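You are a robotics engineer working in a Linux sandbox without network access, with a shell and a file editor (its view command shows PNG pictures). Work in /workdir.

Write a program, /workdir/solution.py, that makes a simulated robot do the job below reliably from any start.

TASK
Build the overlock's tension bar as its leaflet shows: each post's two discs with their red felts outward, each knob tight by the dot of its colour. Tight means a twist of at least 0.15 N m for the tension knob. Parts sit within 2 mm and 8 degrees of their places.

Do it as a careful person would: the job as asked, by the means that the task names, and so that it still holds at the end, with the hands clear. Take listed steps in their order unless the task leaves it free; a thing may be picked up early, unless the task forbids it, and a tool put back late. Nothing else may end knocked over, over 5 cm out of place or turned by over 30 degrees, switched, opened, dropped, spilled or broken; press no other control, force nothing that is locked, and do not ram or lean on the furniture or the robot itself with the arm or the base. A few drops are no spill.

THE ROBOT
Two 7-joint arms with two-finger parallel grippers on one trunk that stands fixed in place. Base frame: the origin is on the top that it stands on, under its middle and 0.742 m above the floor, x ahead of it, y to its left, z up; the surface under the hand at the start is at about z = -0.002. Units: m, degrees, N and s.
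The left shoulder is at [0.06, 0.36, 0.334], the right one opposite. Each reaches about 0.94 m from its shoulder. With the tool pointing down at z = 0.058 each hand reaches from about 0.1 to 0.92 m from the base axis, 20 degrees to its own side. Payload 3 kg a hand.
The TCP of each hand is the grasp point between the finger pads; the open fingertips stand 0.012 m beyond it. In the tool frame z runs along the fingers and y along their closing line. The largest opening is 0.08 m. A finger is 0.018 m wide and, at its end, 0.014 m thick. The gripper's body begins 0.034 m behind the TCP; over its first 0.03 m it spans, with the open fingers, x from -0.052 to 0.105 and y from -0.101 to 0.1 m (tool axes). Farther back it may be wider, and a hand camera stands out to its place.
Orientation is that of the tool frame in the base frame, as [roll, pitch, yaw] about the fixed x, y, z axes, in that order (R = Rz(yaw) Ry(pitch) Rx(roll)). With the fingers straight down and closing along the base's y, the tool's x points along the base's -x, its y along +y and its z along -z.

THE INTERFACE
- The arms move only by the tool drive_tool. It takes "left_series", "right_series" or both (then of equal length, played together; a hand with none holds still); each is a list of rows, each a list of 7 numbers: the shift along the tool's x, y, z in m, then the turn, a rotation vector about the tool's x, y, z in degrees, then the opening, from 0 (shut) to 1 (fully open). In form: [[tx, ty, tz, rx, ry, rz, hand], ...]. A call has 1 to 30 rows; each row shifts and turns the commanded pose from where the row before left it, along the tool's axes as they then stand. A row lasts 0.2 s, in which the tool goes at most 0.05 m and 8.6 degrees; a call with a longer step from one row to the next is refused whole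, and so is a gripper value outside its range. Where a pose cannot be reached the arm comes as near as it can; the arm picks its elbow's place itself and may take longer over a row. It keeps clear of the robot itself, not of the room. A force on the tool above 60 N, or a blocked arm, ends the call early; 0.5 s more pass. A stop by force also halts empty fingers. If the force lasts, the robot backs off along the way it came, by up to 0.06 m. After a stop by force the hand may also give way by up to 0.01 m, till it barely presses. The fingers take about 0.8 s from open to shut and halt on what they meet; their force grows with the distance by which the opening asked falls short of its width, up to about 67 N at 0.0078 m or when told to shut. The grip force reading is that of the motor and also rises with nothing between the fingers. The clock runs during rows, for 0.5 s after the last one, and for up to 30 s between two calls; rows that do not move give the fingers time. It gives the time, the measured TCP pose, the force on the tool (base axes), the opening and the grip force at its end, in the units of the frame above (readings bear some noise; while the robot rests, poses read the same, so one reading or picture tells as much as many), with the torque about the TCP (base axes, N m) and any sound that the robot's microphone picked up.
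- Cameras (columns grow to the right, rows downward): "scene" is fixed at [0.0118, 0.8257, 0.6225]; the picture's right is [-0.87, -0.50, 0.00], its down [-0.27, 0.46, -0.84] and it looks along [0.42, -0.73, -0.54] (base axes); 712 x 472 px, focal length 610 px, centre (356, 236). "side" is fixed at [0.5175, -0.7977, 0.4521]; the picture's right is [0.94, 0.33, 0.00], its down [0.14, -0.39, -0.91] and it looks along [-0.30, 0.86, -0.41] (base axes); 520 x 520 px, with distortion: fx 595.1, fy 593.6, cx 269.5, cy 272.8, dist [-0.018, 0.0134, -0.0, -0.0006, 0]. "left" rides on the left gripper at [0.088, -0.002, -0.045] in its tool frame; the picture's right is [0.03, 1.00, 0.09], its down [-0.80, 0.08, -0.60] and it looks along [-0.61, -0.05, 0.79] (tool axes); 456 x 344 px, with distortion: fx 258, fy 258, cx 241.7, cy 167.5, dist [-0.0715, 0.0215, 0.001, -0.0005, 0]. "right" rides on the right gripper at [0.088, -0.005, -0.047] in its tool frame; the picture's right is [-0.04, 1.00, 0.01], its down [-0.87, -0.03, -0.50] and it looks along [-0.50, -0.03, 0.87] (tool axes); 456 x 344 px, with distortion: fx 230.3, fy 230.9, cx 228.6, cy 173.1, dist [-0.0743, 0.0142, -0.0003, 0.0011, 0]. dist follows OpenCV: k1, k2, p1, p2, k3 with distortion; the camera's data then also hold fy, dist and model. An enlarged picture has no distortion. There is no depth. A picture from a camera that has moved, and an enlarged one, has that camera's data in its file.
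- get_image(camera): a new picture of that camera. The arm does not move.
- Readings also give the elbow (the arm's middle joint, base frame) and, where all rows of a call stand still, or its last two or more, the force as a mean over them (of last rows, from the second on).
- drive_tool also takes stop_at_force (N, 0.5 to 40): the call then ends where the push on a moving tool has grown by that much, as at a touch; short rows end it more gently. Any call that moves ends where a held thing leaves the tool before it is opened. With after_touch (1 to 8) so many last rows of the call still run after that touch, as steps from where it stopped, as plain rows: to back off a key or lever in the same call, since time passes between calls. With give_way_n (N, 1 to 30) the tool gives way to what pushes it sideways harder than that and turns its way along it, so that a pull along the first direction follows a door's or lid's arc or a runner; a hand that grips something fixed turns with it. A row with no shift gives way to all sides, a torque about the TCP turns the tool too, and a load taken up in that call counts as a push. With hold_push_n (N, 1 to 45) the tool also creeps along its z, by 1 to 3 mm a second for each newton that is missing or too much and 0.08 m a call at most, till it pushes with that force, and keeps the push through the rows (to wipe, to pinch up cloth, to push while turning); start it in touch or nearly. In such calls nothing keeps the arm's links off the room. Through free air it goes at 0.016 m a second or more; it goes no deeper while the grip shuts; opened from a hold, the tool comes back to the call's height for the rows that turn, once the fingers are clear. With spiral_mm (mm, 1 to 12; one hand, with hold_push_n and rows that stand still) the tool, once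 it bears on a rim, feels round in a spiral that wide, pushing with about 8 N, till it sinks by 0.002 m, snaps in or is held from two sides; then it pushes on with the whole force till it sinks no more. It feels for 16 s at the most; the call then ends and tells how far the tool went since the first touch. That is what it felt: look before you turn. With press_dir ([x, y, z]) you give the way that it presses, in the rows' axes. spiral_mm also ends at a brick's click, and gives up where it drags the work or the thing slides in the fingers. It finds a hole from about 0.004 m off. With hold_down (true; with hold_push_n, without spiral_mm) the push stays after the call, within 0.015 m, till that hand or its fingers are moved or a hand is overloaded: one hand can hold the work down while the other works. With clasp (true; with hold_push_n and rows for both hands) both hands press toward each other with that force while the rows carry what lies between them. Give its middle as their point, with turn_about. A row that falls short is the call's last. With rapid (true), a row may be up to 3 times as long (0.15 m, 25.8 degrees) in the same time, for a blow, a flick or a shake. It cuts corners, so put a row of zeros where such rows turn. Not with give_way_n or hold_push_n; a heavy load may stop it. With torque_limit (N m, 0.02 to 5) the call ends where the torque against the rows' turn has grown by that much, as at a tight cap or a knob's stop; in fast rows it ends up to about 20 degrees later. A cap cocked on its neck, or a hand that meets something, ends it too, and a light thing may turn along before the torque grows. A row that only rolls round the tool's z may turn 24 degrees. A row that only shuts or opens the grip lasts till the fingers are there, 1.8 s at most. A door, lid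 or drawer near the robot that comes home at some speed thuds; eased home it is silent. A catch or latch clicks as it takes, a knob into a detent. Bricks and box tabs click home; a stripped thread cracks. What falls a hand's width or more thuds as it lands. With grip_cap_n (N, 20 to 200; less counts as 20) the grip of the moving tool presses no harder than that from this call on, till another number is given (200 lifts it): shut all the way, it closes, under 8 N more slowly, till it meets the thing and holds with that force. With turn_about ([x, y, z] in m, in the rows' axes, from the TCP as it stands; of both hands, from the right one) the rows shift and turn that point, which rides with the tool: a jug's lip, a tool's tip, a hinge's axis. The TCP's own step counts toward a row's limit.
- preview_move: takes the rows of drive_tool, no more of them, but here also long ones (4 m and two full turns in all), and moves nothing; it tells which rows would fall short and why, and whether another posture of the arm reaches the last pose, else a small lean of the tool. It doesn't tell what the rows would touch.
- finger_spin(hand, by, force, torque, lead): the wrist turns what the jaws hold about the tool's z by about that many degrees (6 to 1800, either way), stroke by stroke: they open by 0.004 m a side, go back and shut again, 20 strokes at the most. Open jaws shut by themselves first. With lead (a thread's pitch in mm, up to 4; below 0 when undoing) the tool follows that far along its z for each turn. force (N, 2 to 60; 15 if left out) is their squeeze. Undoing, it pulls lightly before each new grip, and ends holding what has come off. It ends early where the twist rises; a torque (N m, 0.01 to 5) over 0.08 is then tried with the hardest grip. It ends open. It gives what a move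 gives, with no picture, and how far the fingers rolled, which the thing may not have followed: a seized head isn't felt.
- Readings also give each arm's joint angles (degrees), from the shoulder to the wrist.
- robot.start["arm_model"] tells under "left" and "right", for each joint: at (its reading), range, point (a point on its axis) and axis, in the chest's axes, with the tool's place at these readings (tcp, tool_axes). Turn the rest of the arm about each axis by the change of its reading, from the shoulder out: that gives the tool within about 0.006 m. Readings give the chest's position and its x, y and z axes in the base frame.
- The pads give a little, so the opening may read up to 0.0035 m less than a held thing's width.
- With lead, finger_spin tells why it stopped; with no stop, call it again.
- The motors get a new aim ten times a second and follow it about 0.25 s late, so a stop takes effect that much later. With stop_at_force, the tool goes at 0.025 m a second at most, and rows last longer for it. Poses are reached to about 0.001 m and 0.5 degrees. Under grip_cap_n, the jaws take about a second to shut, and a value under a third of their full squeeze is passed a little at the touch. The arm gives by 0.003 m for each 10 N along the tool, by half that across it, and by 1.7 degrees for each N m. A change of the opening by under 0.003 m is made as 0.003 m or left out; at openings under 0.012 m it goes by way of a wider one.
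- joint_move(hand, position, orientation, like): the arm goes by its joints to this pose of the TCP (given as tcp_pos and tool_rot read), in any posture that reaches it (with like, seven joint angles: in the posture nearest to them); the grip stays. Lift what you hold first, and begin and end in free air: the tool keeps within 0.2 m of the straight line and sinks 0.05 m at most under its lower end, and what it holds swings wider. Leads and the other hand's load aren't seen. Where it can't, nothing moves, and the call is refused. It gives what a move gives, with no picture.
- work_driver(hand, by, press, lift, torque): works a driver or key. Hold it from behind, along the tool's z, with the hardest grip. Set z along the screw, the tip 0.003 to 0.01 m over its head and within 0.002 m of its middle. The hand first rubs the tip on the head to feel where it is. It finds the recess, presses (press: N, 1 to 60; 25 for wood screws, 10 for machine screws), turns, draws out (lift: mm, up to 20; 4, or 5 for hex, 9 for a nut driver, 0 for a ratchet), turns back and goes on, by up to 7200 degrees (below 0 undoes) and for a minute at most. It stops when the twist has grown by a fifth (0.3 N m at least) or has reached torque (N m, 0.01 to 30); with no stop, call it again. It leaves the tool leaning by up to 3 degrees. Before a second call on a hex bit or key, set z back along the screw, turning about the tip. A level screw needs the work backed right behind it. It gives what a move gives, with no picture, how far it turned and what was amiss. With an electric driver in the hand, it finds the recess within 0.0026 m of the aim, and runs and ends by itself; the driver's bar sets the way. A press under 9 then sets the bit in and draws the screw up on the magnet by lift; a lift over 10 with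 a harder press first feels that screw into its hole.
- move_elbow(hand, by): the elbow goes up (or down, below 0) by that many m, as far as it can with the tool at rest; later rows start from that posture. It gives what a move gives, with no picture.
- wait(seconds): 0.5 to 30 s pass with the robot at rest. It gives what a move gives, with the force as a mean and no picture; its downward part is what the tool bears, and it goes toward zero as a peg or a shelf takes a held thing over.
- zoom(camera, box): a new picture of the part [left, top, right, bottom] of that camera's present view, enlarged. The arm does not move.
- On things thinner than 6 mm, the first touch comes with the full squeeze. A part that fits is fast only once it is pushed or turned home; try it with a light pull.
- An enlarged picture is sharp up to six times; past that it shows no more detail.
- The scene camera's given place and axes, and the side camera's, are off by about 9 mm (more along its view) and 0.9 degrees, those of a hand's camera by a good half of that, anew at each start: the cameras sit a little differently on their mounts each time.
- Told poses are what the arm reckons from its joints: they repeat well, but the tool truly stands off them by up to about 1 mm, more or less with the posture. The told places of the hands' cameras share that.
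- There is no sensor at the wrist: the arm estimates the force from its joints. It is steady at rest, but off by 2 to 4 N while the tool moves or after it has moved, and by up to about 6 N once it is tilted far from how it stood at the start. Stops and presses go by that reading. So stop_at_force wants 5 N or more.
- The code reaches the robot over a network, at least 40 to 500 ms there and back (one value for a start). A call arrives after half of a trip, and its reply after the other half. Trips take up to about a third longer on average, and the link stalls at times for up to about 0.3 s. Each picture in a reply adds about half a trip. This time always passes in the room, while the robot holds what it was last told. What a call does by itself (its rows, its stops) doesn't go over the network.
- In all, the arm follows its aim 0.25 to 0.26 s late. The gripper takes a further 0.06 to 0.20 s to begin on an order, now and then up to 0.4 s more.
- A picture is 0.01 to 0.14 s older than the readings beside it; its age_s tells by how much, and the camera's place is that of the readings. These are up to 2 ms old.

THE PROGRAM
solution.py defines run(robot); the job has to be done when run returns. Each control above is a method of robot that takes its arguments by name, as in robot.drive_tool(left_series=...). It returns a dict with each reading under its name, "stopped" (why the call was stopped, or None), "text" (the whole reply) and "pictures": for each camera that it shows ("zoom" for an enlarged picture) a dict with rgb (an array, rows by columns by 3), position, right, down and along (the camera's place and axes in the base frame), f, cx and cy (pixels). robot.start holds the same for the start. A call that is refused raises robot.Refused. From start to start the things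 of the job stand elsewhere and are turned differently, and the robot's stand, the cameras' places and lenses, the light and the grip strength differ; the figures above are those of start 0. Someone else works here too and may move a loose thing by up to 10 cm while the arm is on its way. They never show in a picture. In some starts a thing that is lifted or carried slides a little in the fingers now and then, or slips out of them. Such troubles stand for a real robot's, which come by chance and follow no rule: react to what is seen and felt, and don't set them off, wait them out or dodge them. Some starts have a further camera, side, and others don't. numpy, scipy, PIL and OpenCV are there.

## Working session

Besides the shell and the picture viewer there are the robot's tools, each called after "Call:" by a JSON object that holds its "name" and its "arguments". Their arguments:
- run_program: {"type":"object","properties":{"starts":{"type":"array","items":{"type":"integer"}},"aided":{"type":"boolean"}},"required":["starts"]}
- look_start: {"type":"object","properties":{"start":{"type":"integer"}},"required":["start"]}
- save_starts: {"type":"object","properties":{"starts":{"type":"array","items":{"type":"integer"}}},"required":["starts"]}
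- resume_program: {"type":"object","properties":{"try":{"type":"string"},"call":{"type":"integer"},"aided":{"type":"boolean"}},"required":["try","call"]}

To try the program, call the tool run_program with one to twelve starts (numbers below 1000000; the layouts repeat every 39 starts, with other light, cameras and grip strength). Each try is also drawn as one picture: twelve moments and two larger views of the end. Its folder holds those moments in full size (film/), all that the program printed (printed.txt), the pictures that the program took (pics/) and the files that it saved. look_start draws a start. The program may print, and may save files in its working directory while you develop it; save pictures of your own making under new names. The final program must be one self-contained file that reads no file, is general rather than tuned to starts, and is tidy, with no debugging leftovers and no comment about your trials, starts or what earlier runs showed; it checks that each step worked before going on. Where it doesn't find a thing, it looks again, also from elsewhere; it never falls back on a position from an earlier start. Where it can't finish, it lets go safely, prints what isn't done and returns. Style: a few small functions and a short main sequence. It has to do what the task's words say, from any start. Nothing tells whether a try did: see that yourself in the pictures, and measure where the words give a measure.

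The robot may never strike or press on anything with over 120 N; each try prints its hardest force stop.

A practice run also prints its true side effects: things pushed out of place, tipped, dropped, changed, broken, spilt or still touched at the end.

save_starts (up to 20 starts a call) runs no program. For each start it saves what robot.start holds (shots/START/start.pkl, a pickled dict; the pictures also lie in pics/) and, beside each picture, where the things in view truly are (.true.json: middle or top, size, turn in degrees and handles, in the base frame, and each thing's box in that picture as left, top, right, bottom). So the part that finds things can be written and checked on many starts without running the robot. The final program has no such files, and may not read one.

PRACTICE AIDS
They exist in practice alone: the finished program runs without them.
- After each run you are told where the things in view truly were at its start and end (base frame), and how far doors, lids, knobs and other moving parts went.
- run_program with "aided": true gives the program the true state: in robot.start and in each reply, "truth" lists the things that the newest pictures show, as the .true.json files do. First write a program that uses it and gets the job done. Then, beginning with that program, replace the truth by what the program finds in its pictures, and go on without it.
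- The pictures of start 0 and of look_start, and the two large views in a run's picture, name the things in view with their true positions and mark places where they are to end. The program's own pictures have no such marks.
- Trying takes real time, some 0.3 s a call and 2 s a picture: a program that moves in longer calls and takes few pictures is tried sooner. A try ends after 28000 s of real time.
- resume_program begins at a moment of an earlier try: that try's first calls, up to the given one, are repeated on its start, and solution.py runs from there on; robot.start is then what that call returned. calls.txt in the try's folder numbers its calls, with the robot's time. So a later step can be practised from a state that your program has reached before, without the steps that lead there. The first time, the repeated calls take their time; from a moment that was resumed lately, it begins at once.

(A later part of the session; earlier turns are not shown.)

Call:
{"name": "run_program", "arguments": {"starts": [97,82,52,45,40,56], "aided": true}}

```text
start 97: the program ran to its end; ended at 1052 s after 512 calls; force stops 0; side effects: none; picture: runs/044_start97/film.png
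truly, at the start (base frame, m): tension bar middle [0.25, 0.023, 0.021], turned 71.0 degrees; tension disc middle [0.24, 0.398, 0.01], turned -77.0 degrees; tension disc middle [0.33, 0.393, 0.01], turned 73.0 degrees; needle spring middle [0.271, -0.256, 0.007], turned 81.0 degrees; tension disc middle [0.327, 0.34, 0.01], turned 70.0 degrees; tension disc middle [0.236, 0.346, 0.01], turned -110.0 degrees; needle spring middle [0.184, -0.283, 0.007], turned -88.0 degrees; tension disc middle [0.233, 0.294, 0.01], turned 96.0 degrees; tension disc middle [0.324, 0.288, 0.01], turned 74.0 degrees; looper spring middle [0.219, -0.163, 0.007], turned -17.0 degrees; tension disc middle [0.321, 0.236, 0.01], turned 93.0 degrees; tension disc middle [0.231, 0.242, 0.01], turned 67.0 degrees; looper spring middle [0.161, -0.149, -0.001], turned -91.0 degrees; tension knob middle [0.323, -0.281, 0.008], turned 26.0 degrees; tension knob middle [0.339, -0.244, 0.008], turned -46.0 degrees; tension knob middle [0.296, -0.377, 0.005], turned 68.0 degrees
truly, at the end (base frame, m): tension bar middle [0.229, 0.055, 0.021], turned 17.0 degrees; tension disc middle [0.258, 0.066, 0.023], turned -6.0 degrees; tension disc middle [0.33, 0.393, 0.01], turned 73.0 degrees; needle spring middle [0.198, 0.049, 0.037], turned -23.0 degrees; tension disc middle [0.327, 0.34, 0.01], turned 70.0 degrees; tension disc middle [0.236, 0.346, 0.01], turned -110.0 degrees; needle spring middle [0.204, -0.271, 0.007], turned -89.0 degrees; tension disc middle [0.233, 0.294, 0.01], turned 96.0 degrees; tension disc middle [0.258, 0.066, 0.027], turned 60.0 degrees; looper spring middle [0.24, -0.151, 0.007], turned -18.0 degrees; tension disc middle [0.199, 0.049, 0.023], turned 94.0 degrees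; tension disc middle [0.198, 0.049, 0.027], turned 39.0 degrees; looper spring middle [0.258, 0.066, 0.037], turned -49.0 degrees; tension knob middle [0.344, -0.277, 0.008], turned 25.0 degrees; tension knob middle [0.199, 0.049, 0.054], turned 130.0 degrees; tension knob middle [0.258, 0.066, 0.054], turned -82.0 degrees
real 1268 s [512 1052s] DONE

start 82: the program ran to its end; ended at 1010 s after 495 calls; force stops 0; side effects: none; picture: runs/044_start82/film.png
truly, at the start (base frame, m): tension bar middle [0.274, 0.033, 0.025], turned -73.0 degrees; tension disc middle [0.376, -0.134, 0.013], turned 78.0 degrees; tension disc middle [0.463, -0.116, 0.013], turned -76.0 degrees; needle spring middle [0.24, 0.23, 0.01], turned 114.0 degrees; tension disc middle [0.475, -0.166, 0.013], turned -95.0 degrees; tension disc middle [0.387, -0.185, 0.013], turned 93.0 degrees; needle spring middle [0.291, 0.297, 0.01], turned -88.0 degrees; tension disc middle [0.399, -0.236, 0.013], turned 106.0 degrees; tension disc middle [0.486, -0.216, 0.013], turned 90.0 degrees; looper spring middle [0.261, 0.339, 0.01], turned -128.0 degrees; tension disc middle [0.498, -0.267, 0.013], turned -85.0 degrees; tension disc middle [0.41, -0.287, 0.013], turned -61.0 degrees; looper spring middle [0.438, -0.321, 0.002], turned -4.0 degrees; tension knob middle [0.31, 0.403, 0.012], turned 13.0 degrees; tension knob middle [0.402, 0.247, 0.012], turned -120.0 degrees; tension knob middle [0.329, 0.241, 0.012], turned 120.0 degrees
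truly, at the end (base frame, m): tension bar middle [0.276, 0.035, 0.025], turned -77.0 degrees; tension disc middle [0.273, 0.065, 0.026], turned 17.0 degrees; tension disc middle [0.466, -0.118, 0.013], turned -76.0 degrees; needle spring middle [0.272, 0.066, 0.04], turned 6.0 degrees; tension disc middle [0.477, -0.168, 0.013], turned -94.0 degrees; tension disc middle [0.272, 0.065, 0.03], turned 35.0 degrees; needle spring middle [0.291, 0.297, 0.01], turned -88.0 degrees; tension disc middle [0.286, 0.006, 0.026], turned 62.0 degrees; tension disc middle [0.489, -0.219, 0.013], turned 91.0 degrees; looper spring middle [0.261, 0.339, 0.01], turned -128.0 degrees; tension disc middle [0.501, -0.269, 0.013], turned -85.0 degrees; tension disc middle [0.286, 0.006, 0.03], turned -122.0 degrees; looper spring middle [0.286, 0.005, 0.04], turned -35.0 degrees; tension knob middle [0.31, 0.403, 0.012], turned 13.0 degrees; tension knob middle [0.272, 0.066, 0.057], turned 172.0 degrees; tension knob middle [0.286, 0.005, 0.057], turned 89.0 degrees
real 1260 s [495 1010s] DONE

start 52: the program ran to its end; ended at 840 s after 462 calls; force stops 0; side effects: none; picture: runs/044_start52/film.png
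truly, at the start (base frame, m): tension bar middle [0.288, 0.051, 0.021], turned -137.0 degrees; tension disc middle [0.216, 0.411, 0.009], turned -93.0 degrees; tension disc middle [0.305, 0.423, 0.009], turned 103.0 degrees; needle spring middle [0.316, -0.125, -0.002], turned 17.0 degrees; tension disc middle [0.312, 0.372, 0.009], turned -74.0 degrees; tension disc middle [0.223, 0.36, 0.009], turned -76.0 degrees; needle spring middle [0.492, -0.153, 0.006], turned 15.0 degrees; tension disc middle [0.229, 0.308, 0.009], turned -95.0 degrees; tension disc middle [0.319, 0.32, 0.009], turned -95.0 degrees; looper spring middle [0.364, -0.23, 0.006], turned 27.0 degrees; tension disc middle [0.326, 0.268, 0.009], turned 109.0 degrees; tension disc middle [0.236, 0.256, 0.009], turned 121.0 degrees; looper spring middle [0.49, -0.283, -0.002], turned -158.0 degrees; tension knob middle [0.517, -0.197, 0.008], turned -72.0 degrees; tension knob middle [0.438, -0.086, 0.008], turned 55.0 degrees; tension knob middle [0.487, -0.048, 0.008], turned -58.0 degrees
truly, at the end (base frame, m): tension bar middle [0.284, 0.054, 0.021], turned -139.0 degrees; tension disc middle [0.216, 0.411, 0.009], turned -93.0 degrees; tension disc middle [0.309, 0.072, 0.026], turned -96.0 degrees; needle spring middle [0.316, -0.125, -0.002], turned 17.0 degrees; tension disc middle [0.312, 0.372, 0.009], turned -74.0 degrees; tension disc middle [0.223, 0.36, 0.009], turned -76.0 degrees; needle spring middle [0.309, 0.072, 0.036], turned 148.0 degrees; tension disc middle [0.263, 0.031, 0.022], turned -114.0 degrees; tension disc middle [0.263, 0.031, 0.026], turned -82.0 degrees; looper spring middle [0.364, -0.23, 0.006], turned 27.0 degrees; tension disc middle [0.309, 0.072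, 0.022], turned 138.0 degrees; tension disc middle [0.236, 0.256, 0.009], turned 121.0 degrees; looper spring middle [0.263, 0.031, 0.036], turned -87.0 degrees; tension knob middle [0.517, -0.197, 0.008], turned -72.0 degrees; tension knob middle [0.309, 0.072, 0.054], turned -155.0 degrees; tension knob middle [0.263, 0.031, 0.054], turned 131.0 degrees
real 1066 s [462 840s] DONE

start 45: the program ran to its end; ended at 984 s after 429 calls; force stops 0; side effects: none; picture: runs/044_start45/film.png
truly, at the start (base frame, m): tension bar middle [0.259, -0.081, 0.025], turned -178.0 degrees; tension disc middle [0.38, 0.34, 0.014], turned -111.0 degrees; tension disc middle [0.468, 0.323, 0.014], turned 77.0 degrees; needle spring middle [0.229, -0.217, 0.011], turned 175.0 degrees; tension disc middle [0.459, 0.273, 0.014], turned 86.0 degrees; tension disc middle [0.371, 0.289, 0.014], turned 86.0 degrees; needle spring middle [0.271, -0.395, 0.003], turned -17.0 degrees; tension disc middle [0.362, 0.238, 0.014], turned 76.0 degrees; tension disc middle [0.45, 0.222, 0.014], turned -113.0 degrees; looper spring middle [0.28, -0.276, 0.011], turned 66.0 degrees; tension disc middle [0.441, 0.171, 0.014], turned 58.0 degrees; tension disc middle [0.352, 0.187, 0.014], turned -84.0 degrees; looper spring middle [0.273, -0.316, 0.011], turned 5.0 degrees; tension knob middle [0.34, -0.379, 0.012], turned 136.0 degrees; tension knob middle [0.369, -0.299, 0.012], turned 10.0 degrees; tension knob middle [0.319, -0.204, 0.012], turned 57.0 degrees
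truly, at the end (base frame, m): tension bar middle [0.258, -0.081, 0.025], turned -178.0 degrees; tension disc middle [0.227, -0.084, 0.027], turned -155.0 degrees; tension disc middle [0.468, 0.323, 0.014], turned 77.0 degrees; needle spring middle [0.229, -0.217, 0.011], turned 175.0 degrees; tension disc middle [0.459, 0.273, 0.014], turned 86.0 degrees; tension disc middle [0.289, -0.083, 0.031], turned 59.0 degrees; needle spring middle [0.289, -0.083, 0.041], turned -29.0 degrees; tension disc middle [0.289, -0.083, 0.027], turned 48.0 degrees; tension disc middle [0.45, 0.222, 0.014], turned -113.0 degrees; looper spring middle [0.28, -0.275, 0.011], turned 66.0 degrees; tension disc middle [0.441, 0.171, 0.014], turned 58.0 degrees; tension disc middle [0.227, -0.085, 0.031], turned -98.0 degrees; looper spring middle [0.227, -0.085, 0.041], turned 69.0 degrees; tension knob middle [0.34, -0.379, 0.012], turned 136.0 degrees; tension knob middle [0.289, -0.083, 0.058], turned -168.0 degrees; tension knob middle [0.227, -0.085, 0.058], turned 156.0 degrees
real 1188 s [429 984s] DONE

start 40: the program ran to its end; ended at 884 s after 452 calls; force stops 0; side effects: none; picture: runs/044_start40/film.png
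truly, at the start (base frame, m): tension bar middle [0.357, 0.027, 0.025], turned 19.0 degrees; tension disc middle [0.366, -0.109, 0.014], turned 96.0 degrees; tension disc middle [0.454, -0.086, 0.014], turned -69.0 degrees; needle spring middle [0.373, 0.476, 0.011], turned 123.0 degrees; tension disc middle [0.468, -0.137, 0.014], turned 79.0 degrees; tension disc middle [0.38, -0.159, 0.014], turned 97.0 degrees; needle spring middle [0.263, 0.34, 0.011], turned 11.0 degrees; tension disc middle [0.393, -0.209, 0.014], turned -78.0 degrees; tension disc middle [0.481, -0.187, 0.014], turned 88.0 degrees; looper spring middle [0.238, 0.312, 0.011], turned 134.0 degrees; tension disc middle [0.494, -0.237, 0.014], turned -60.0 degrees; tension disc middle [0.406, -0.259, 0.014], turned -85.0 degrees; looper spring middle [0.373, -0.315, 0.003], turned 39.0 degrees; tension knob middle [0.317, 0.403, 0.013], turned -24.0 degrees; tension knob middle [0.428, -0.082, 0.013], turned 36.0 degrees; tension knob middle [0.413, 0.309, 0.013], turned 106.0 degrees
truly, at the end (base frame, m): tension bar middle [0.355, 0.027, 0.025], turned 19.0 degrees; tension disc middle [0.325, 0.02, 0.027], turned 116.0 degrees; tension disc middle [0.454, -0.086, 0.014], turned -68.0 degrees; needle spring middle [0.373, 0.476, 0.011], turned 123.0 degrees; tension disc middle [0.468, -0.137, 0.014], turned 79.0 degrees; tension disc middle [0.384, 0.039, 0.031], turned 131.0 degrees; needle spring middle [0.325, 0.019, 0.041], turned -58.0 degrees; tension disc middle [0.384, 0.04, 0.027], turned -48.0 degrees; tension disc middle [0.481, -0.187, 0.014], turned 88.0 degrees; looper spring middle [0.238, 0.312, 0.011], turned 134.0 degrees; tension disc middle [0.494, -0.237, 0.014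], turned -60.0 degrees; tension disc middle [0.326, 0.019, 0.031], turned -38.0 degrees; looper spring middle [0.383, 0.04, 0.041], turned 86.0 degrees; tension knob middle [0.317, 0.403, 0.013], turned -24.0 degrees; tension knob middle [0.325, 0.019, 0.058], turned 51.0 degrees; tension knob middle [0.384, 0.04, 0.058], turned 67.0 degrees
real 1168 s [452 884s] DONE

start 56: the program ran to its end; ended at 794 s after 460 calls; force stops 0; side effects: none; picture: runs/044_start56/film.png
truly, at the start (base frame, m): tension bar middle [0.202, 0.03, 0.022], turned 74.0 degrees; tension disc middle [0.244, -0.174, 0.011], turned -91.0 degrees; tension disc middle [0.333, -0.183, 0.011], turned -118.0 degrees; needle spring middle [0.327, 0.355, 0.008], turned -10.0 degrees; tension disc middle [0.329, -0.235, 0.011], turned -106.0 degrees; tension disc middle [0.239, -0.227, 0.011], turned -94.0 degrees; needle spring middle [0.311, -0.169, 0.008], turned -55.0 degrees; tension disc middle [0.234, -0.278, 0.011], turned 108.0 degrees; tension disc middle [0.324, -0.287, 0.011], turned -95.0 degrees; looper spring middle [0.336, 0.298, 0.008], turned -51.0 degrees; tension disc middle [0.319, -0.338, 0.011], turned -106.0 degrees; tension disc middle [0.229, -0.33, 0.011], turned 94.0 degrees; looper spring middle [0.285, 0.265, 0.008], turned 97.0 degrees; tension knob middle [0.401, 0.204, 0.009], turned -8.0 degrees; tension knob middle [0.465, 0.336, 0.009], turned 47.0 degrees; tension knob middle [0.27, -0.379, 0.001], turned 3.0 degrees
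truly, at the end (base frame, m): tension bar middle [0.201, 0.029, 0.022], turned 74.0 degrees; tension disc middle [0.244, -0.179, 0.011], turned -91.0 degrees; tension disc middle [0.191, 0.001, 0.028], turned 97.0 degrees; needle spring middle [0.327, 0.355, 0.008], turned -10.0 degrees; tension disc middle [0.191, 0.0, 0.024], turned 162.0 degrees; tension disc middle [0.239, -0.231, 0.011], turned -93.0 degrees; needle spring middle [0.19, 0.001, 0.038], turned -146.0 degrees; tension disc middle [0.235, -0.282, 0.011], turned 108.0 degrees; tension disc middle [0.207, 0.06, 0.028], turned -173.0 degrees; looper spring middle [0.207, 0.06, 0.038], turned 6.0 degrees; tension disc middle [0.207, 0.06, 0.024], turned -1.0 degrees; tension disc middle [0.23, -0.334, 0.011], turned 94.0 degrees; looper spring middle [0.285, 0.265, 0.008], turned 97.0 degrees; tension knob middle [0.401, 0.204, 0.009], turned -8.0 degrees; tension knob middle [0.19, 0.0, 0.055], turned -32.0 degrees; tension knob middle [0.207, 0.06, 0.055], turned 57.0 degrees
real 1096 s [460 794s] DONE
```

```bash
cd /workdir && for d in runs/044*; do echo == $d; grep " X \|spin\|cinch" $d/out.txt | grep -v "720.0 *strokes: [56] *$" | sed 's/\[[-0-9. ]*\] fingers/ fingers/; s/  */ /g; s/^\[[0-9]* [0-9]*s\]//; s/ (.*measured one//; s/stopped: the twist.*/*/; s/\] \[.*/]/; s/\[[-0-9., ]*\]//' | cut -c1-150; done
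```

```text
== runs/044_start40
 spin right  fingers rolled: 602.0 strokes: 6 *
 X before knob 83 bar 19 rel 64 
 cinch stopped in row 7 64.0
 cinch twist 0.75
 X after True knob 53 bar 19 rel 34 
 X measure 0.59 0.55 knob 50 bar 19 rel 31 
 spin right  fingers rolled: 600.0 strokes: 6 *
 X before knob 139 bar 19 rel 120 
 cinch stopped in row 3 63.9
 cinch twist 0.55
 X after True knob 120 bar 19 rel 101 
 X measure 0.51 0.45 knob 117 bar 19 rel 98 
 X measure 0.65 0.71 knob 107 bar 19 rel 88 
 X measure 1.13 1.03 knob 92 bar 19 rel 73 
 X measure 1.30 1.32 knob 77 bar 19 rel 58 
 X measure 1.33 1.39 knob 67 bar 19 rel 48 
== runs/044_start45
 spin left  fingers rolled: 601.0 strokes: 6 *
 X before knob -157 bar -178 rel 21 
 cinch stopped in row 3 22.9
 cinch twist 0.16
 X after True knob -164 bar -178 rel 14 
 X measure 0.37 0.38 knob -168 bar -178 rel 10 
 spin left  fingers rolled: 594.0 strokes: 6 *
 X before knob 167 bar -178 rel 345 
 cinch stopped in row 3 22.6
 cinch twist 0.39
 X after True knob 163 bar -178 rel 341 
 X measure 0.38 0.38 knob 162 bar -178 rel 340 
 X measure 0.22 0.14 knob 162 bar -178 rel 340 
 X measure 0.41 0.45 knob 157 bar -178 rel 335 
 X measure 0.49 0.48 knob 156 bar -178 rel 334 
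 X measure 0.43 0.38 knob 156 bar -178 rel 334 
== runs/044_start52
 spin right 
 X before knob -143 bar -137 rel 354 
 cinch stopped in row 3 22.4
 cinch twist 0.12
 X after True knob -150 bar -137 rel 347 
 X measure 0.38 0.39 head pan, tilt:  knob -153 bar -137 rel 344 [0.287, 0.051, 0.021]
 spin right 
 X before knob 153 bar -137 rel 290 
 cinch stopped in row 3 22.2
 cinch twist 0.40
 X after True knob 135 bar -137 rel 272 
 X measure 0.39 0.33 head pan, tilt:  knob 134 bar -137 rel 271 [0.286, 0.051, 0.021]
 X measure 0.11 0.18 head pan, tilt:  knob 134 bar -137 rel 271 [0.286, 0.051, 0.021]
 X measure 0.44 0.36 head pan, tilt:  knob 133 bar -137 rel 270 [0.286, 0.051, 0.021]
 X measure 0.29 0.27 head pan, tilt:  knob 132 bar -138 rel 270 [0.285, 0.052, 0.021]
 X measure 0.43 0.43 head pan, tilt:  knob 131 bar -139 rel 270 [0.284, 0.054, 0.021]
== runs/044_start56
 spin right  fingers rolled: 601.0 strokes: 6 *
 X before knob -20 bar 74 rel 266 
 cinch stopped in row 3 22.8
 cinch twist 0.10
 X after True knob -29 bar 74 rel 257 
 X measure 0.34 0.28 knob -32 bar 74 rel 254 
 spin right  fingers rolled: 601.0 strokes: 6 *
 X before knob 78 bar 74 rel 4 
 cinch stopped in row 3 23.0
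 cinch twist 0.15
 X after True knob 69 bar 74 rel 355 
 X measure 0.30 0.27 knob 66 bar 74 rel 352 
 X measure 0.12 0.20 knob 61 bar 74 rel 347 
 X measure 0.13 0.05 knob 61 bar 74 rel 347 
 X measure 0.45 0.48 knob 57 bar 74 rel 343 
 X measure 0.21 0.24 knob 57 bar 74 rel 343 
== runs/044_start82
 spin right  fingers rolled: 619.0 strokes: 6 *
 X before knob -161 bar -73 rel 272 
 cinch stopped in row 3 40.1
 cinch twist 0.59
 X after True knob 177 bar -73 rel 250 
 X measure 0.26 0.28 knob 177 bar -73 rel 250 
 spin right  fingers rolled: 601.0 strokes: 6 *
 X before knob 134 bar -73 rel 207 
 cinch stopped in row 3 39.9
 cinch twist 0.62
 X after True knob 112 bar -73 rel 185 
 X measure 0.27 0.25 knob 112 bar -73 rel 185 
 X measure 0.93 0.90 knob 100 bar -74 rel 174 
 X measure 0.89 0.86 knob 92 bar -75 rel 167 
 X measure 0.55 0.50 knob 90 bar -76 rel 166 
 X measure 0.70 0.66 knob 89 bar -77 rel 166 
== runs/044_start97
 spin left  fingers rolled: 601.0 strokes: 6 *
 X before knob -157 bar 68 rel 135 
 cinch stopped in row 3 55.2
 cinch twist 0.50
 X after True knob -179 bar 66 rel 115 
 X measure 0.56 0.53 knob 178 bar 65 rel 113 
 spin right  fingers rolled: 594.0 strokes: 6 *
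 X before knob -4 bar 64 rel 292 
 cinch stopped in row 2 54.8
 cinch twist 0.33
 X after True knob -24 bar 62 rel 274 
 X measure 0.54 0.60 knob -26 bar 61 rel 273 
 X measure 0.83 0.65 knob -34 bar 57 rel 269 
 X measure 0.44 0.61 knob -50 bar 46 rel 264 
 X measure 0.53 0.45 knob -66 bar 31 rel 263 
 X measure 0.65 0.65 knob -82 bar 17 rel 261 
```

```bash
cd /workdir && cp -r src tmp/src_044 && cat src/00*.py src/20*.py src/30*.py | grep -v '# DEV$'
```

```text
"""Builds the overlock's tension bar: two discs, a spring and a knob on each of its four posts."""
import itertools
from contextlib import suppress
from dataclasses import dataclass
from functools import cached_property, lru_cache

import cv2
import numpy as np
from scipy import ndimage, optimize
from scipy.spatial.transform import Rotation

MM = 0.001
UP = np.array([0.0, 0.0, 1.0])


class Trouble(Exception):
    """A step did not work as it should."""


def require(condition, complaint):
    if not condition:
        raise Trouble(complaint)


# ---------------------------------------------------------------- geometry

def pose(rotation=np.eye(3), place=(0, 0, 0)):
    matrix = np.eye(4)
    matrix[:3, :3], matrix[:3, 3] = rotation, place
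    return matrix


def turn(vector):
    """Rotation matrix of a rotation vector in degrees."""
    return Rotation.from_rotvec(np.array(vector, float), degrees=True).as_matrix()


def turn_of(rotation):
    return Rotation.from_matrix(rotation[:3, :3]).as_rotvec(degrees=True)


def apply(matrix, points):
    return np.asarray(points) @ matrix[:3, :3].T + matrix[:3, 3]


def shifted(matrix, by):
    return pose(place=by) @ matrix


def raised(matrix, height):
    return shifted(matrix, UP * max(height - matrix[2, 3], 0))


def backed(tool, height):
    """A hanging tool drawn back along its fingers till it is at least so high."""
    return shifted(tool, tool[:3, 2] / min(tool[2, 2], -0.7) * max(height - tool[2, 3], 0))


def nudged(matrix, change):
    """A pose shifted by three lengths in mm and turned about its own origin by a rotation vector."""
    return pose(turn(change[3:]) @ matrix[:3, :3], matrix[:3, 3] + np.multiply(change[:3], MM))


def unit(vectors):
    return vectors / np.maximum(np.linalg.norm(vectors, axis=-1, keepdims=True), 1e-12)


def length(vectors):
    return np.linalg.norm(vectors, axis=-1)


def angle_between(a, b):
    return np.degrees(np.arccos(np.clip(unit(a) @ unit(b), -1, 1)))


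def swing(a, b):
    """The smallest rotation that takes direction a to direction b."""
    return turn(unit(np.cross(a, b)) * angle_between(a, b))


def bearing_of(vector):
    return np.degrees(np.arctan2(vector[1], vector[0]))


def wrap(degrees, middle=0.0):
    return (degrees - middle + 180) % 360 - 180 + middle


def hanging(heading, pitch=0.0):
    """Tool axes with the fingers down; the camera looks along the heading, and pitch swings the fingers toward it."""
    return turn(UP * heading) @ np.diag([-1.0, 1.0, -1.0]) @ turn([0, pitch, 0])


inverse = np.linalg.inv


def told_pose(picture):
    axes = np.array([picture["right"], picture["down"], picture["along"]]).T
    return pose(Rotation.from_matrix(axes).as_matrix(), picture["position"])


class View:
    """An undistorted picture of a hand's camera, with the poses of that camera and that hand."""

    def __init__(self, picture, arm):
        self.rgb, self.arm, self.gap = picture["rgb"], arm, arm.gap
        self.tool = told_pose(picture) @ inverse(arm.mount)
        self.f, self.middle = picture["f"], np.array([picture["cx"], picture["cy"]]) - 0.5

    @property
    def pose(self):
        return self.tool @ self.arm.camera

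    @property
    def eye(self):
        return self.pose[:3, 3]

    @cached_property
    def logs(self):
        """Smoothed log colours, in which an edge is as strong in shade as in light."""
        return np.log(cv2.GaussianBlur(np.float32(self.rgb), (0, 0), 1.2) + 20)

    def project(self, points):
        local = (points - self.eye) @ self.pose[:3, :3]
        return local[..., :2] / np.maximum(local[..., 2:], 1e-6) * self.f + self.middle

    def rays(self, pixels):
        flat = (np.asarray(pixels) - self.middle) / self.f
        return unit(np.concatenate([flat, np.ones_like(flat[..., :1])], -1) @ self.pose[:3, :3].T)

    def on_level(self, pixels, z):
        rays = self.rays(pixels)
        return self.eye + rays * (z - self.eye[2]) / np.minimum(rays[..., 2:], -1e-3)

    def scale(self, point):
        """Pixels per metre at a point."""
        return self.f / ((point - self.eye) @ self.pose[:3, 2])

    def shows(self, pixels, margin=2):
        return np.all((pixels >= margin) & (pixels < np.array(self.rgb.shape[1::-1]) - 1 - margin), -1)

    def sees(self, points):
        """Which points are in the picture and not behind a finger."""
        local, eye = apply(inverse(self.tool), points), apply(inverse(self.tool), self.eye)
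        share = np.clip((np.array([[-9], [0], [9]]) * MM - local[:, 0]) / (eye[0] - local[:, 0]), 0, 1)
        x, y, z = np.moveaxis(local + (eye - local) * share[..., None], -1, 0) / MM
        beyond = abs(y) - self.gap / MM / 2
        hidden = (abs(x) < 9.5) & (z < 11.5) & (beyond > -0.7) & (beyond < 16.5 - np.minimum(z, 0) / 2)
        return ~hidden.any(0) & self.shows(self.project(points), 4)


def sample(image, pixels):
    """Bilinear values of an image at a two-dimensional array of pixel places."""
    return cv2.remap(image, np.float32(pixels), None, cv2.INTER_LINEAR, borderMode=cv2.BORDER_REPLICATE)


# ---------------------------------------------------------------- fitting outlines to pictures
# An outline is an array [point, 2, 3]: points on a thing's edges, each with a second point just along the edge.

def ring(radius, z=0.0, count=48, middle=(0, 0)):
    angles = np.linspace(0, 2 * np.pi, count, endpoint=False)[:, None] + [0, 1e-3]
    return np.stack([middle[0] + radius * np.cos(angles), middle[1] + radius * np.sin(angles), z + 0 * angles], -1)


def line(start, end, count):
    share = np.linspace(0, 1, count)[:, None, None] + [[0], [1e-3]]
    return np.multiply(start, 1 - share) + np.multiply(end, share)


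def edge_pixels(view, outline):
    pixels = view.project(outline)
    return pixels[:, 0], unit(pixels[:, 1] - pixels[:, 0])[:, ::-1] * [1, -1]


@lru_cache(8)
def slopes_of(view, grain):
    """Products of a picture's slopes (across, mixed, down), at a grain of so many pixels."""
    logs = cv2.GaussianBlur(view.logs, (0, 0), 0.6 * grain) * np.float32(grain / 8)
    du, dv = cv2.Sobel(logs, -1, 1, 0), cv2.Sobel(logs, -1, 0, 1)
    return np.stack([(du * du).sum(2), (du * dv).sum(2), (dv * dv).sum(2)], -1)


def best_shift(view, outline, reach, grain):
    """The shift across the line of sight, within reach, that lays an outline best on the picture's edges."""
    scale = view.scale(outline[:, 0].mean(0))
    steps = np.arange(-int(reach / grain), int(reach / grain) + 1) * grain
    shifts = np.stack(np.meshgrid(steps, steps), -1)
    shifts = shifts[length(shifts) <= reach]
    pixels, normals = edge_pixels(view, outline)
    places = pixels + shifts[:, None] * scale
    uu, uv, vv = np.moveaxis(sample(slopes_of(view, max(round(grain * scale, 1), 0.5)), places), -1, 0)
    across = uu * normals[:, 0] ** 2 + 2 * uv * normals[:, 0] * normals[:, 1] + vv * normals[:, 1] ** 2
    strength = np.sqrt(uu + vv)
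    score = ((across / (uu + vv + 1e-9)) ** 6 * strength / (strength + 0.04) * view.shows(places)).mean(1)
    return view.pose[:3, :2] @ shifts[score.argmax()], score.max()


def nearest_edges(view, outline, reach):
    """For each point of an outline: the picture's edge within reach (pixels), the normal, and how sure it is (0 to 1)."""
    pixels, normals = edge_pixels(view, outline)
    if not len(pixels):
        return pixels, normals, np.zeros(0)
    span = np.clip(reach, 2, 60)[:, None] + 1
    steps = np.arange(-int(2 * span.max()), int(2 * span.max()) + 1) / 2
    places = pixels[:, None] + normals[:, None] * steps[:, None]
    along = (normals[:, ::-1] * [1, -1])[:, None]
    profile = sum(sample(view.logs, places + along * k) for k in (-2, 0, 2)) / 3
    slope = length(ndimage.gaussian_filter1d(profile, 1.5, axis=1, order=1, mode="nearest")) * 2
    before, here, after = slope[:, :-2], slope[:, 1:-1], slope[:, 2:]
    sure = here ** 2 / (here ** 2 + 0.015 ** 2) * (here >= before) * (here > after) * (abs(steps[1:-1]) < span)
    pick = np.arange(len(pixels)), (sure * here ** 0.3 * np.exp(-(steps[1:-1] / span) ** 2)).argmax(1)
    fine = (after - before)[pick] / np.maximum(2 * (2 * here - before - after)[pick], 1e-9)
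    found = pixels + normals * (steps[1:-1][pick[1]] + np.clip(fine, -1, 1) / 2)[:, None]
    return found, normals, sure[pick] * view.shows(found, 3)


def misses(view, outline, edges):
    """Distances in pixels from an outline's points to their edges."""
    return ((view.project(outline[:, 0]) - edges[0]) * edges[1]).sum(1)


def jacobian(function, at):
    value = function(at)
    return value, np.array([(function(at + step) - value) / 1e-3 for step in np.eye(len(at)) * 1e-3]).T


class Match:
    """A shape's outline paired with the edges near it in one view."""

    def __init__(self, shape, guess, view, reach):
        self.view = view
        self.outline, play = shape.outline(view, guess)
        scale = view.scale(guess[:3, 3]) * MM
        self.edges = nearest_edges(view, apply(guess, self.outline), np.maximum(reach, 1.5 * play) * scale)
        self.noise = np.hypot(play * scale, 0.5)
        self.limit = np.maximum(self.noise, reach * scale / 3)

    def errors(self, guess):
        return misses(self.view, apply(guess, self.outline), self.edges)

    def weights(self, errors):
        return self.edges[2] / self.noise / np.sqrt(1 + (errors / self.limit) ** 2)

    def agreement(self, guess):
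        return self.edges[2] / (1 + (self.errors(guess) / self.noise / 1.5) ** 4)


def fit(shape, guess, views, spread, change=np.zeros(6), reaches=(0.8, 0.6, 0.5, 0.4, 0.35, 0.35)):
    """The pose near a guess (spread: six sigmas, mm and degrees) that suits the views best, and how well (0 to 1)."""
    for reach in reaches:
        matches = [Match(shape, nudged(guess, change), view, reach) for view in views]
        for _ in range(2):
            normal, pull = np.diag(1.0 / np.square(spread)), change / np.square(spread)
            for match in matches:
                errors, slopes = jacobian(lambda c: match.errors(nudged(guess, c)), change)
                weighted = slopes.T * match.weights(errors) ** 2 / 4
                normal, pull = normal + weighted @ slopes, pull + weighted @ errors
            change = change - np.linalg.solve(normal, pull)
    agreement = np.concatenate([match.agreement(nudged(guess, change)) for match in matches])
    return nudged(guess, change), agreement.sum() / max(len(agreement), 30)


def best(fits):
    return max(fits, key=lambda found: found[1])


def catch(shape, guess, view, spread, reach=5 * MM, depths=(0, -1.5, 1.5, -3, 3)):
    """Like fit, for one view and a guess that may be some millimetres off."""
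    outline = apply(guess, shape.outline(view, guess)[0])
    if len(outline) < 10:
        return guess, 0.0
    shift = best_shift(view, outline, reach, max(reach / 14, 0.3 * MM))[0]
    ray = unit(guess[:3, 3] + shift - view.eye)
    weighted = ray / np.square(spread[:3])
    shift -= ray * (weighted @ shift) / (weighted @ ray)
    shifts = [shift + ray * depth * MM for depth in depths]
    shifts = [s + best_shift(view, outline + s, 1.21 * MM, 0.2 * MM)[0] for s in shifts]
    fits = [fit(shape, guess, [view], spread, np.r_[s / MM, 0, 0, 0]) for s in shifts + [np.zeros(3)]]
    return max(fits, key=lambda found: found[1] - 0.03 * length((found[0] - guess)[:3, 3] / MM / spread[:3]))


# ---------------------------------------------------------------- the shapes of the things (sizes in mm)

class Round:
    """A part that is round about its z axis: its profile (z, radius), its circular edges (radius, z, play),
    and the least score at which a fit counts as a sight of it."""

    def __init__(self, profile, rings, least, flank_play=None):
        self.profile, self.rings, self.least, self.flank_play = np.array(profile, float), np.array(rings), least, flank_play
        self.radius, self.half = self.profile[:, 1].max() * MM, self.profile[-1, 0] * MM
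        circles = [ring(radius, z, int(20 + 3.7 * radius)) for radius, z, _ in rings]
        self.edges = np.concatenate(circles)
        self.play = np.repeat([play for *_, play in rings], [len(circle) for circle in circles])

    @cached_property
    def flipped(self):
        other = Round(self.profile[::-1] * [-1, 1], self.rings * [1, -1, 1], self.least, self.flank_play)
        other.flipped = self
        return other

    def silhouette(self, eye):
        """Where the line of sight grazes a cylinder's flank, or a dome."""
        if self.flank_play:
            side, end = unit(np.cross(eye, UP)) * self.radius / MM, UP * (self.half / MM - 1)
            count = int(9 * length(unit(eye)[:2]) ** 2)
            return np.concatenate([line(side - end, side + end, count), line(-side - end, end - side, count)])
        circle = ring(1, 0, 70)
        pick = (abs(eye[2]) * self.profile[:, 1] - np.sign(eye[2]) * np.outer(circle[:, 0] @ eye, self.profile[:, 0])).argmax(1)
        z, radius = self.profile[pick].T
        return (circle * radius[:, None, None] + UP * z[:, None, None])[radius * MM < self.radius]

    def outline(self, view, placed):
        """The edges that a view can see, in the part's frame, and the play of each point."""
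        eye = apply(inverse(placed), view.eye) / MM
        points = self.edges[:, :1]
        toward = points + unit(eye - points) * np.array([[0.4], [1], [2], [4], [8]])
        free = np.all(length(toward[..., :2]) > np.interp(toward[..., 2], *self.profile.T, 0, 0), 1)
        grazed = self.silhouette(eye)
        edges = np.concatenate([self.edges[free], grazed]) * MM
        play = np.r_[self.play[free], [self.flank_play or 0.1] * len(grazed)]
        seen = view.sees(apply(placed, edges[:, 0]))
        return edges[seen], play[seen]


FELT_UP = Round([(-2, 7.5), (-1.5, 10), (-0.35, 12), (0.9, 13.4), (2, 13.4)],
                [(11.47, 2.05, 0.15), (4.43, 2.1, 0.15), (3.27, 2, 0.15), (13.43, 2, 0.15), (13.43, 0.9, 0.2), (3.27, -2.08, 0.06)], 0.56)
DOME_UP = FELT_UP.flipped
SPRING = Round([(-8, 8.9), (8, 8.9)],
               [(radius, z * end, play) for end in (-1, 1) for radius, z, play in [(8.95, 8, 0.1), (3.24, 8, 0.1), (8.95, 6, 0.2)]], 0.58, 0.7)
KNOB = Round([(-9, 13.1), (9, 13.1)], [(7.45, 9.5, 0.15), (13.15, 9, 0.4), (13.15, -8.8, 0.4), (3.3, -9, 0.3)], 0.66, 0.4)

COLOURS = ("yellow", "red", "green", "blue")
POSTS = np.array([[x, 0, 38.3] for x in (-93, -31, 31, 93)]) * MM
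FEET = POSTS * [1, 1, 0]
DOTS = FEET - [0, 27 * MM, 0]
BAR_TOP, BOSS, BOARD = 22 * MM, 8 * MM, 8 * MM


class BarShape:
    """The bar's dots and the ends of its posts; its frame lies on its top, midway between the posts."""

    def __init__(self):
        self.stacks = np.full(4, BOSS)

    def outline(self, view, placed):
        eye = apply(inverse(placed), view.eye) / MM
        dots = np.concatenate([ring(7.87, 0, 40, dot / MM) for dot in DOTS])
        for foot, stack in zip(FEET / MM, self.stacks / MM):
            sight = dots[:, :1] + (eye - dots[:, :1]) * np.linspace(8, stack, 8)[:, None] / eye[2]
            dots = dots[length((sight - foot)[..., :2]).min(1) > 14]
        pieces = [dots]
        for top, stack in zip(POSTS / MM, self.stacks / MM):
            if stack < top[2]:
                side = unit(np.cross(eye - top, UP)) * 2.95
                pieces += [ring(2.0, top[2], 24, top)] + [line(top + s - 2 * UP, top + s - 6 * UP, 6) for s in (side, -side)]
        edges = np.concatenate(pieces) * MM
        seen = view.sees(apply(placed, edges[:, 0]))
        return edges[seen], np.full(seen.sum(), 0.08)


class FingersShape:
    """Two edges of each finger's pad, in the tool's frame."""

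    def outline(self, view, placed):
        y = view.gap / MM / 2
        pad = np.concatenate([line([8.58, y + 9.47, 0.9], [8.58, y + 9.47, 7.9], 12), line([8.58, y + 1.5, 9.92], [8.58, y + 8, 9.92], 12)])
        edges = np.concatenate([pad, pad * [1, -1, 1]]) * MM
        seen = view.shows(view.project(apply(placed, edges[:, 0])))
        return edges[seen], np.full(seen.sum(), 0.08)
```

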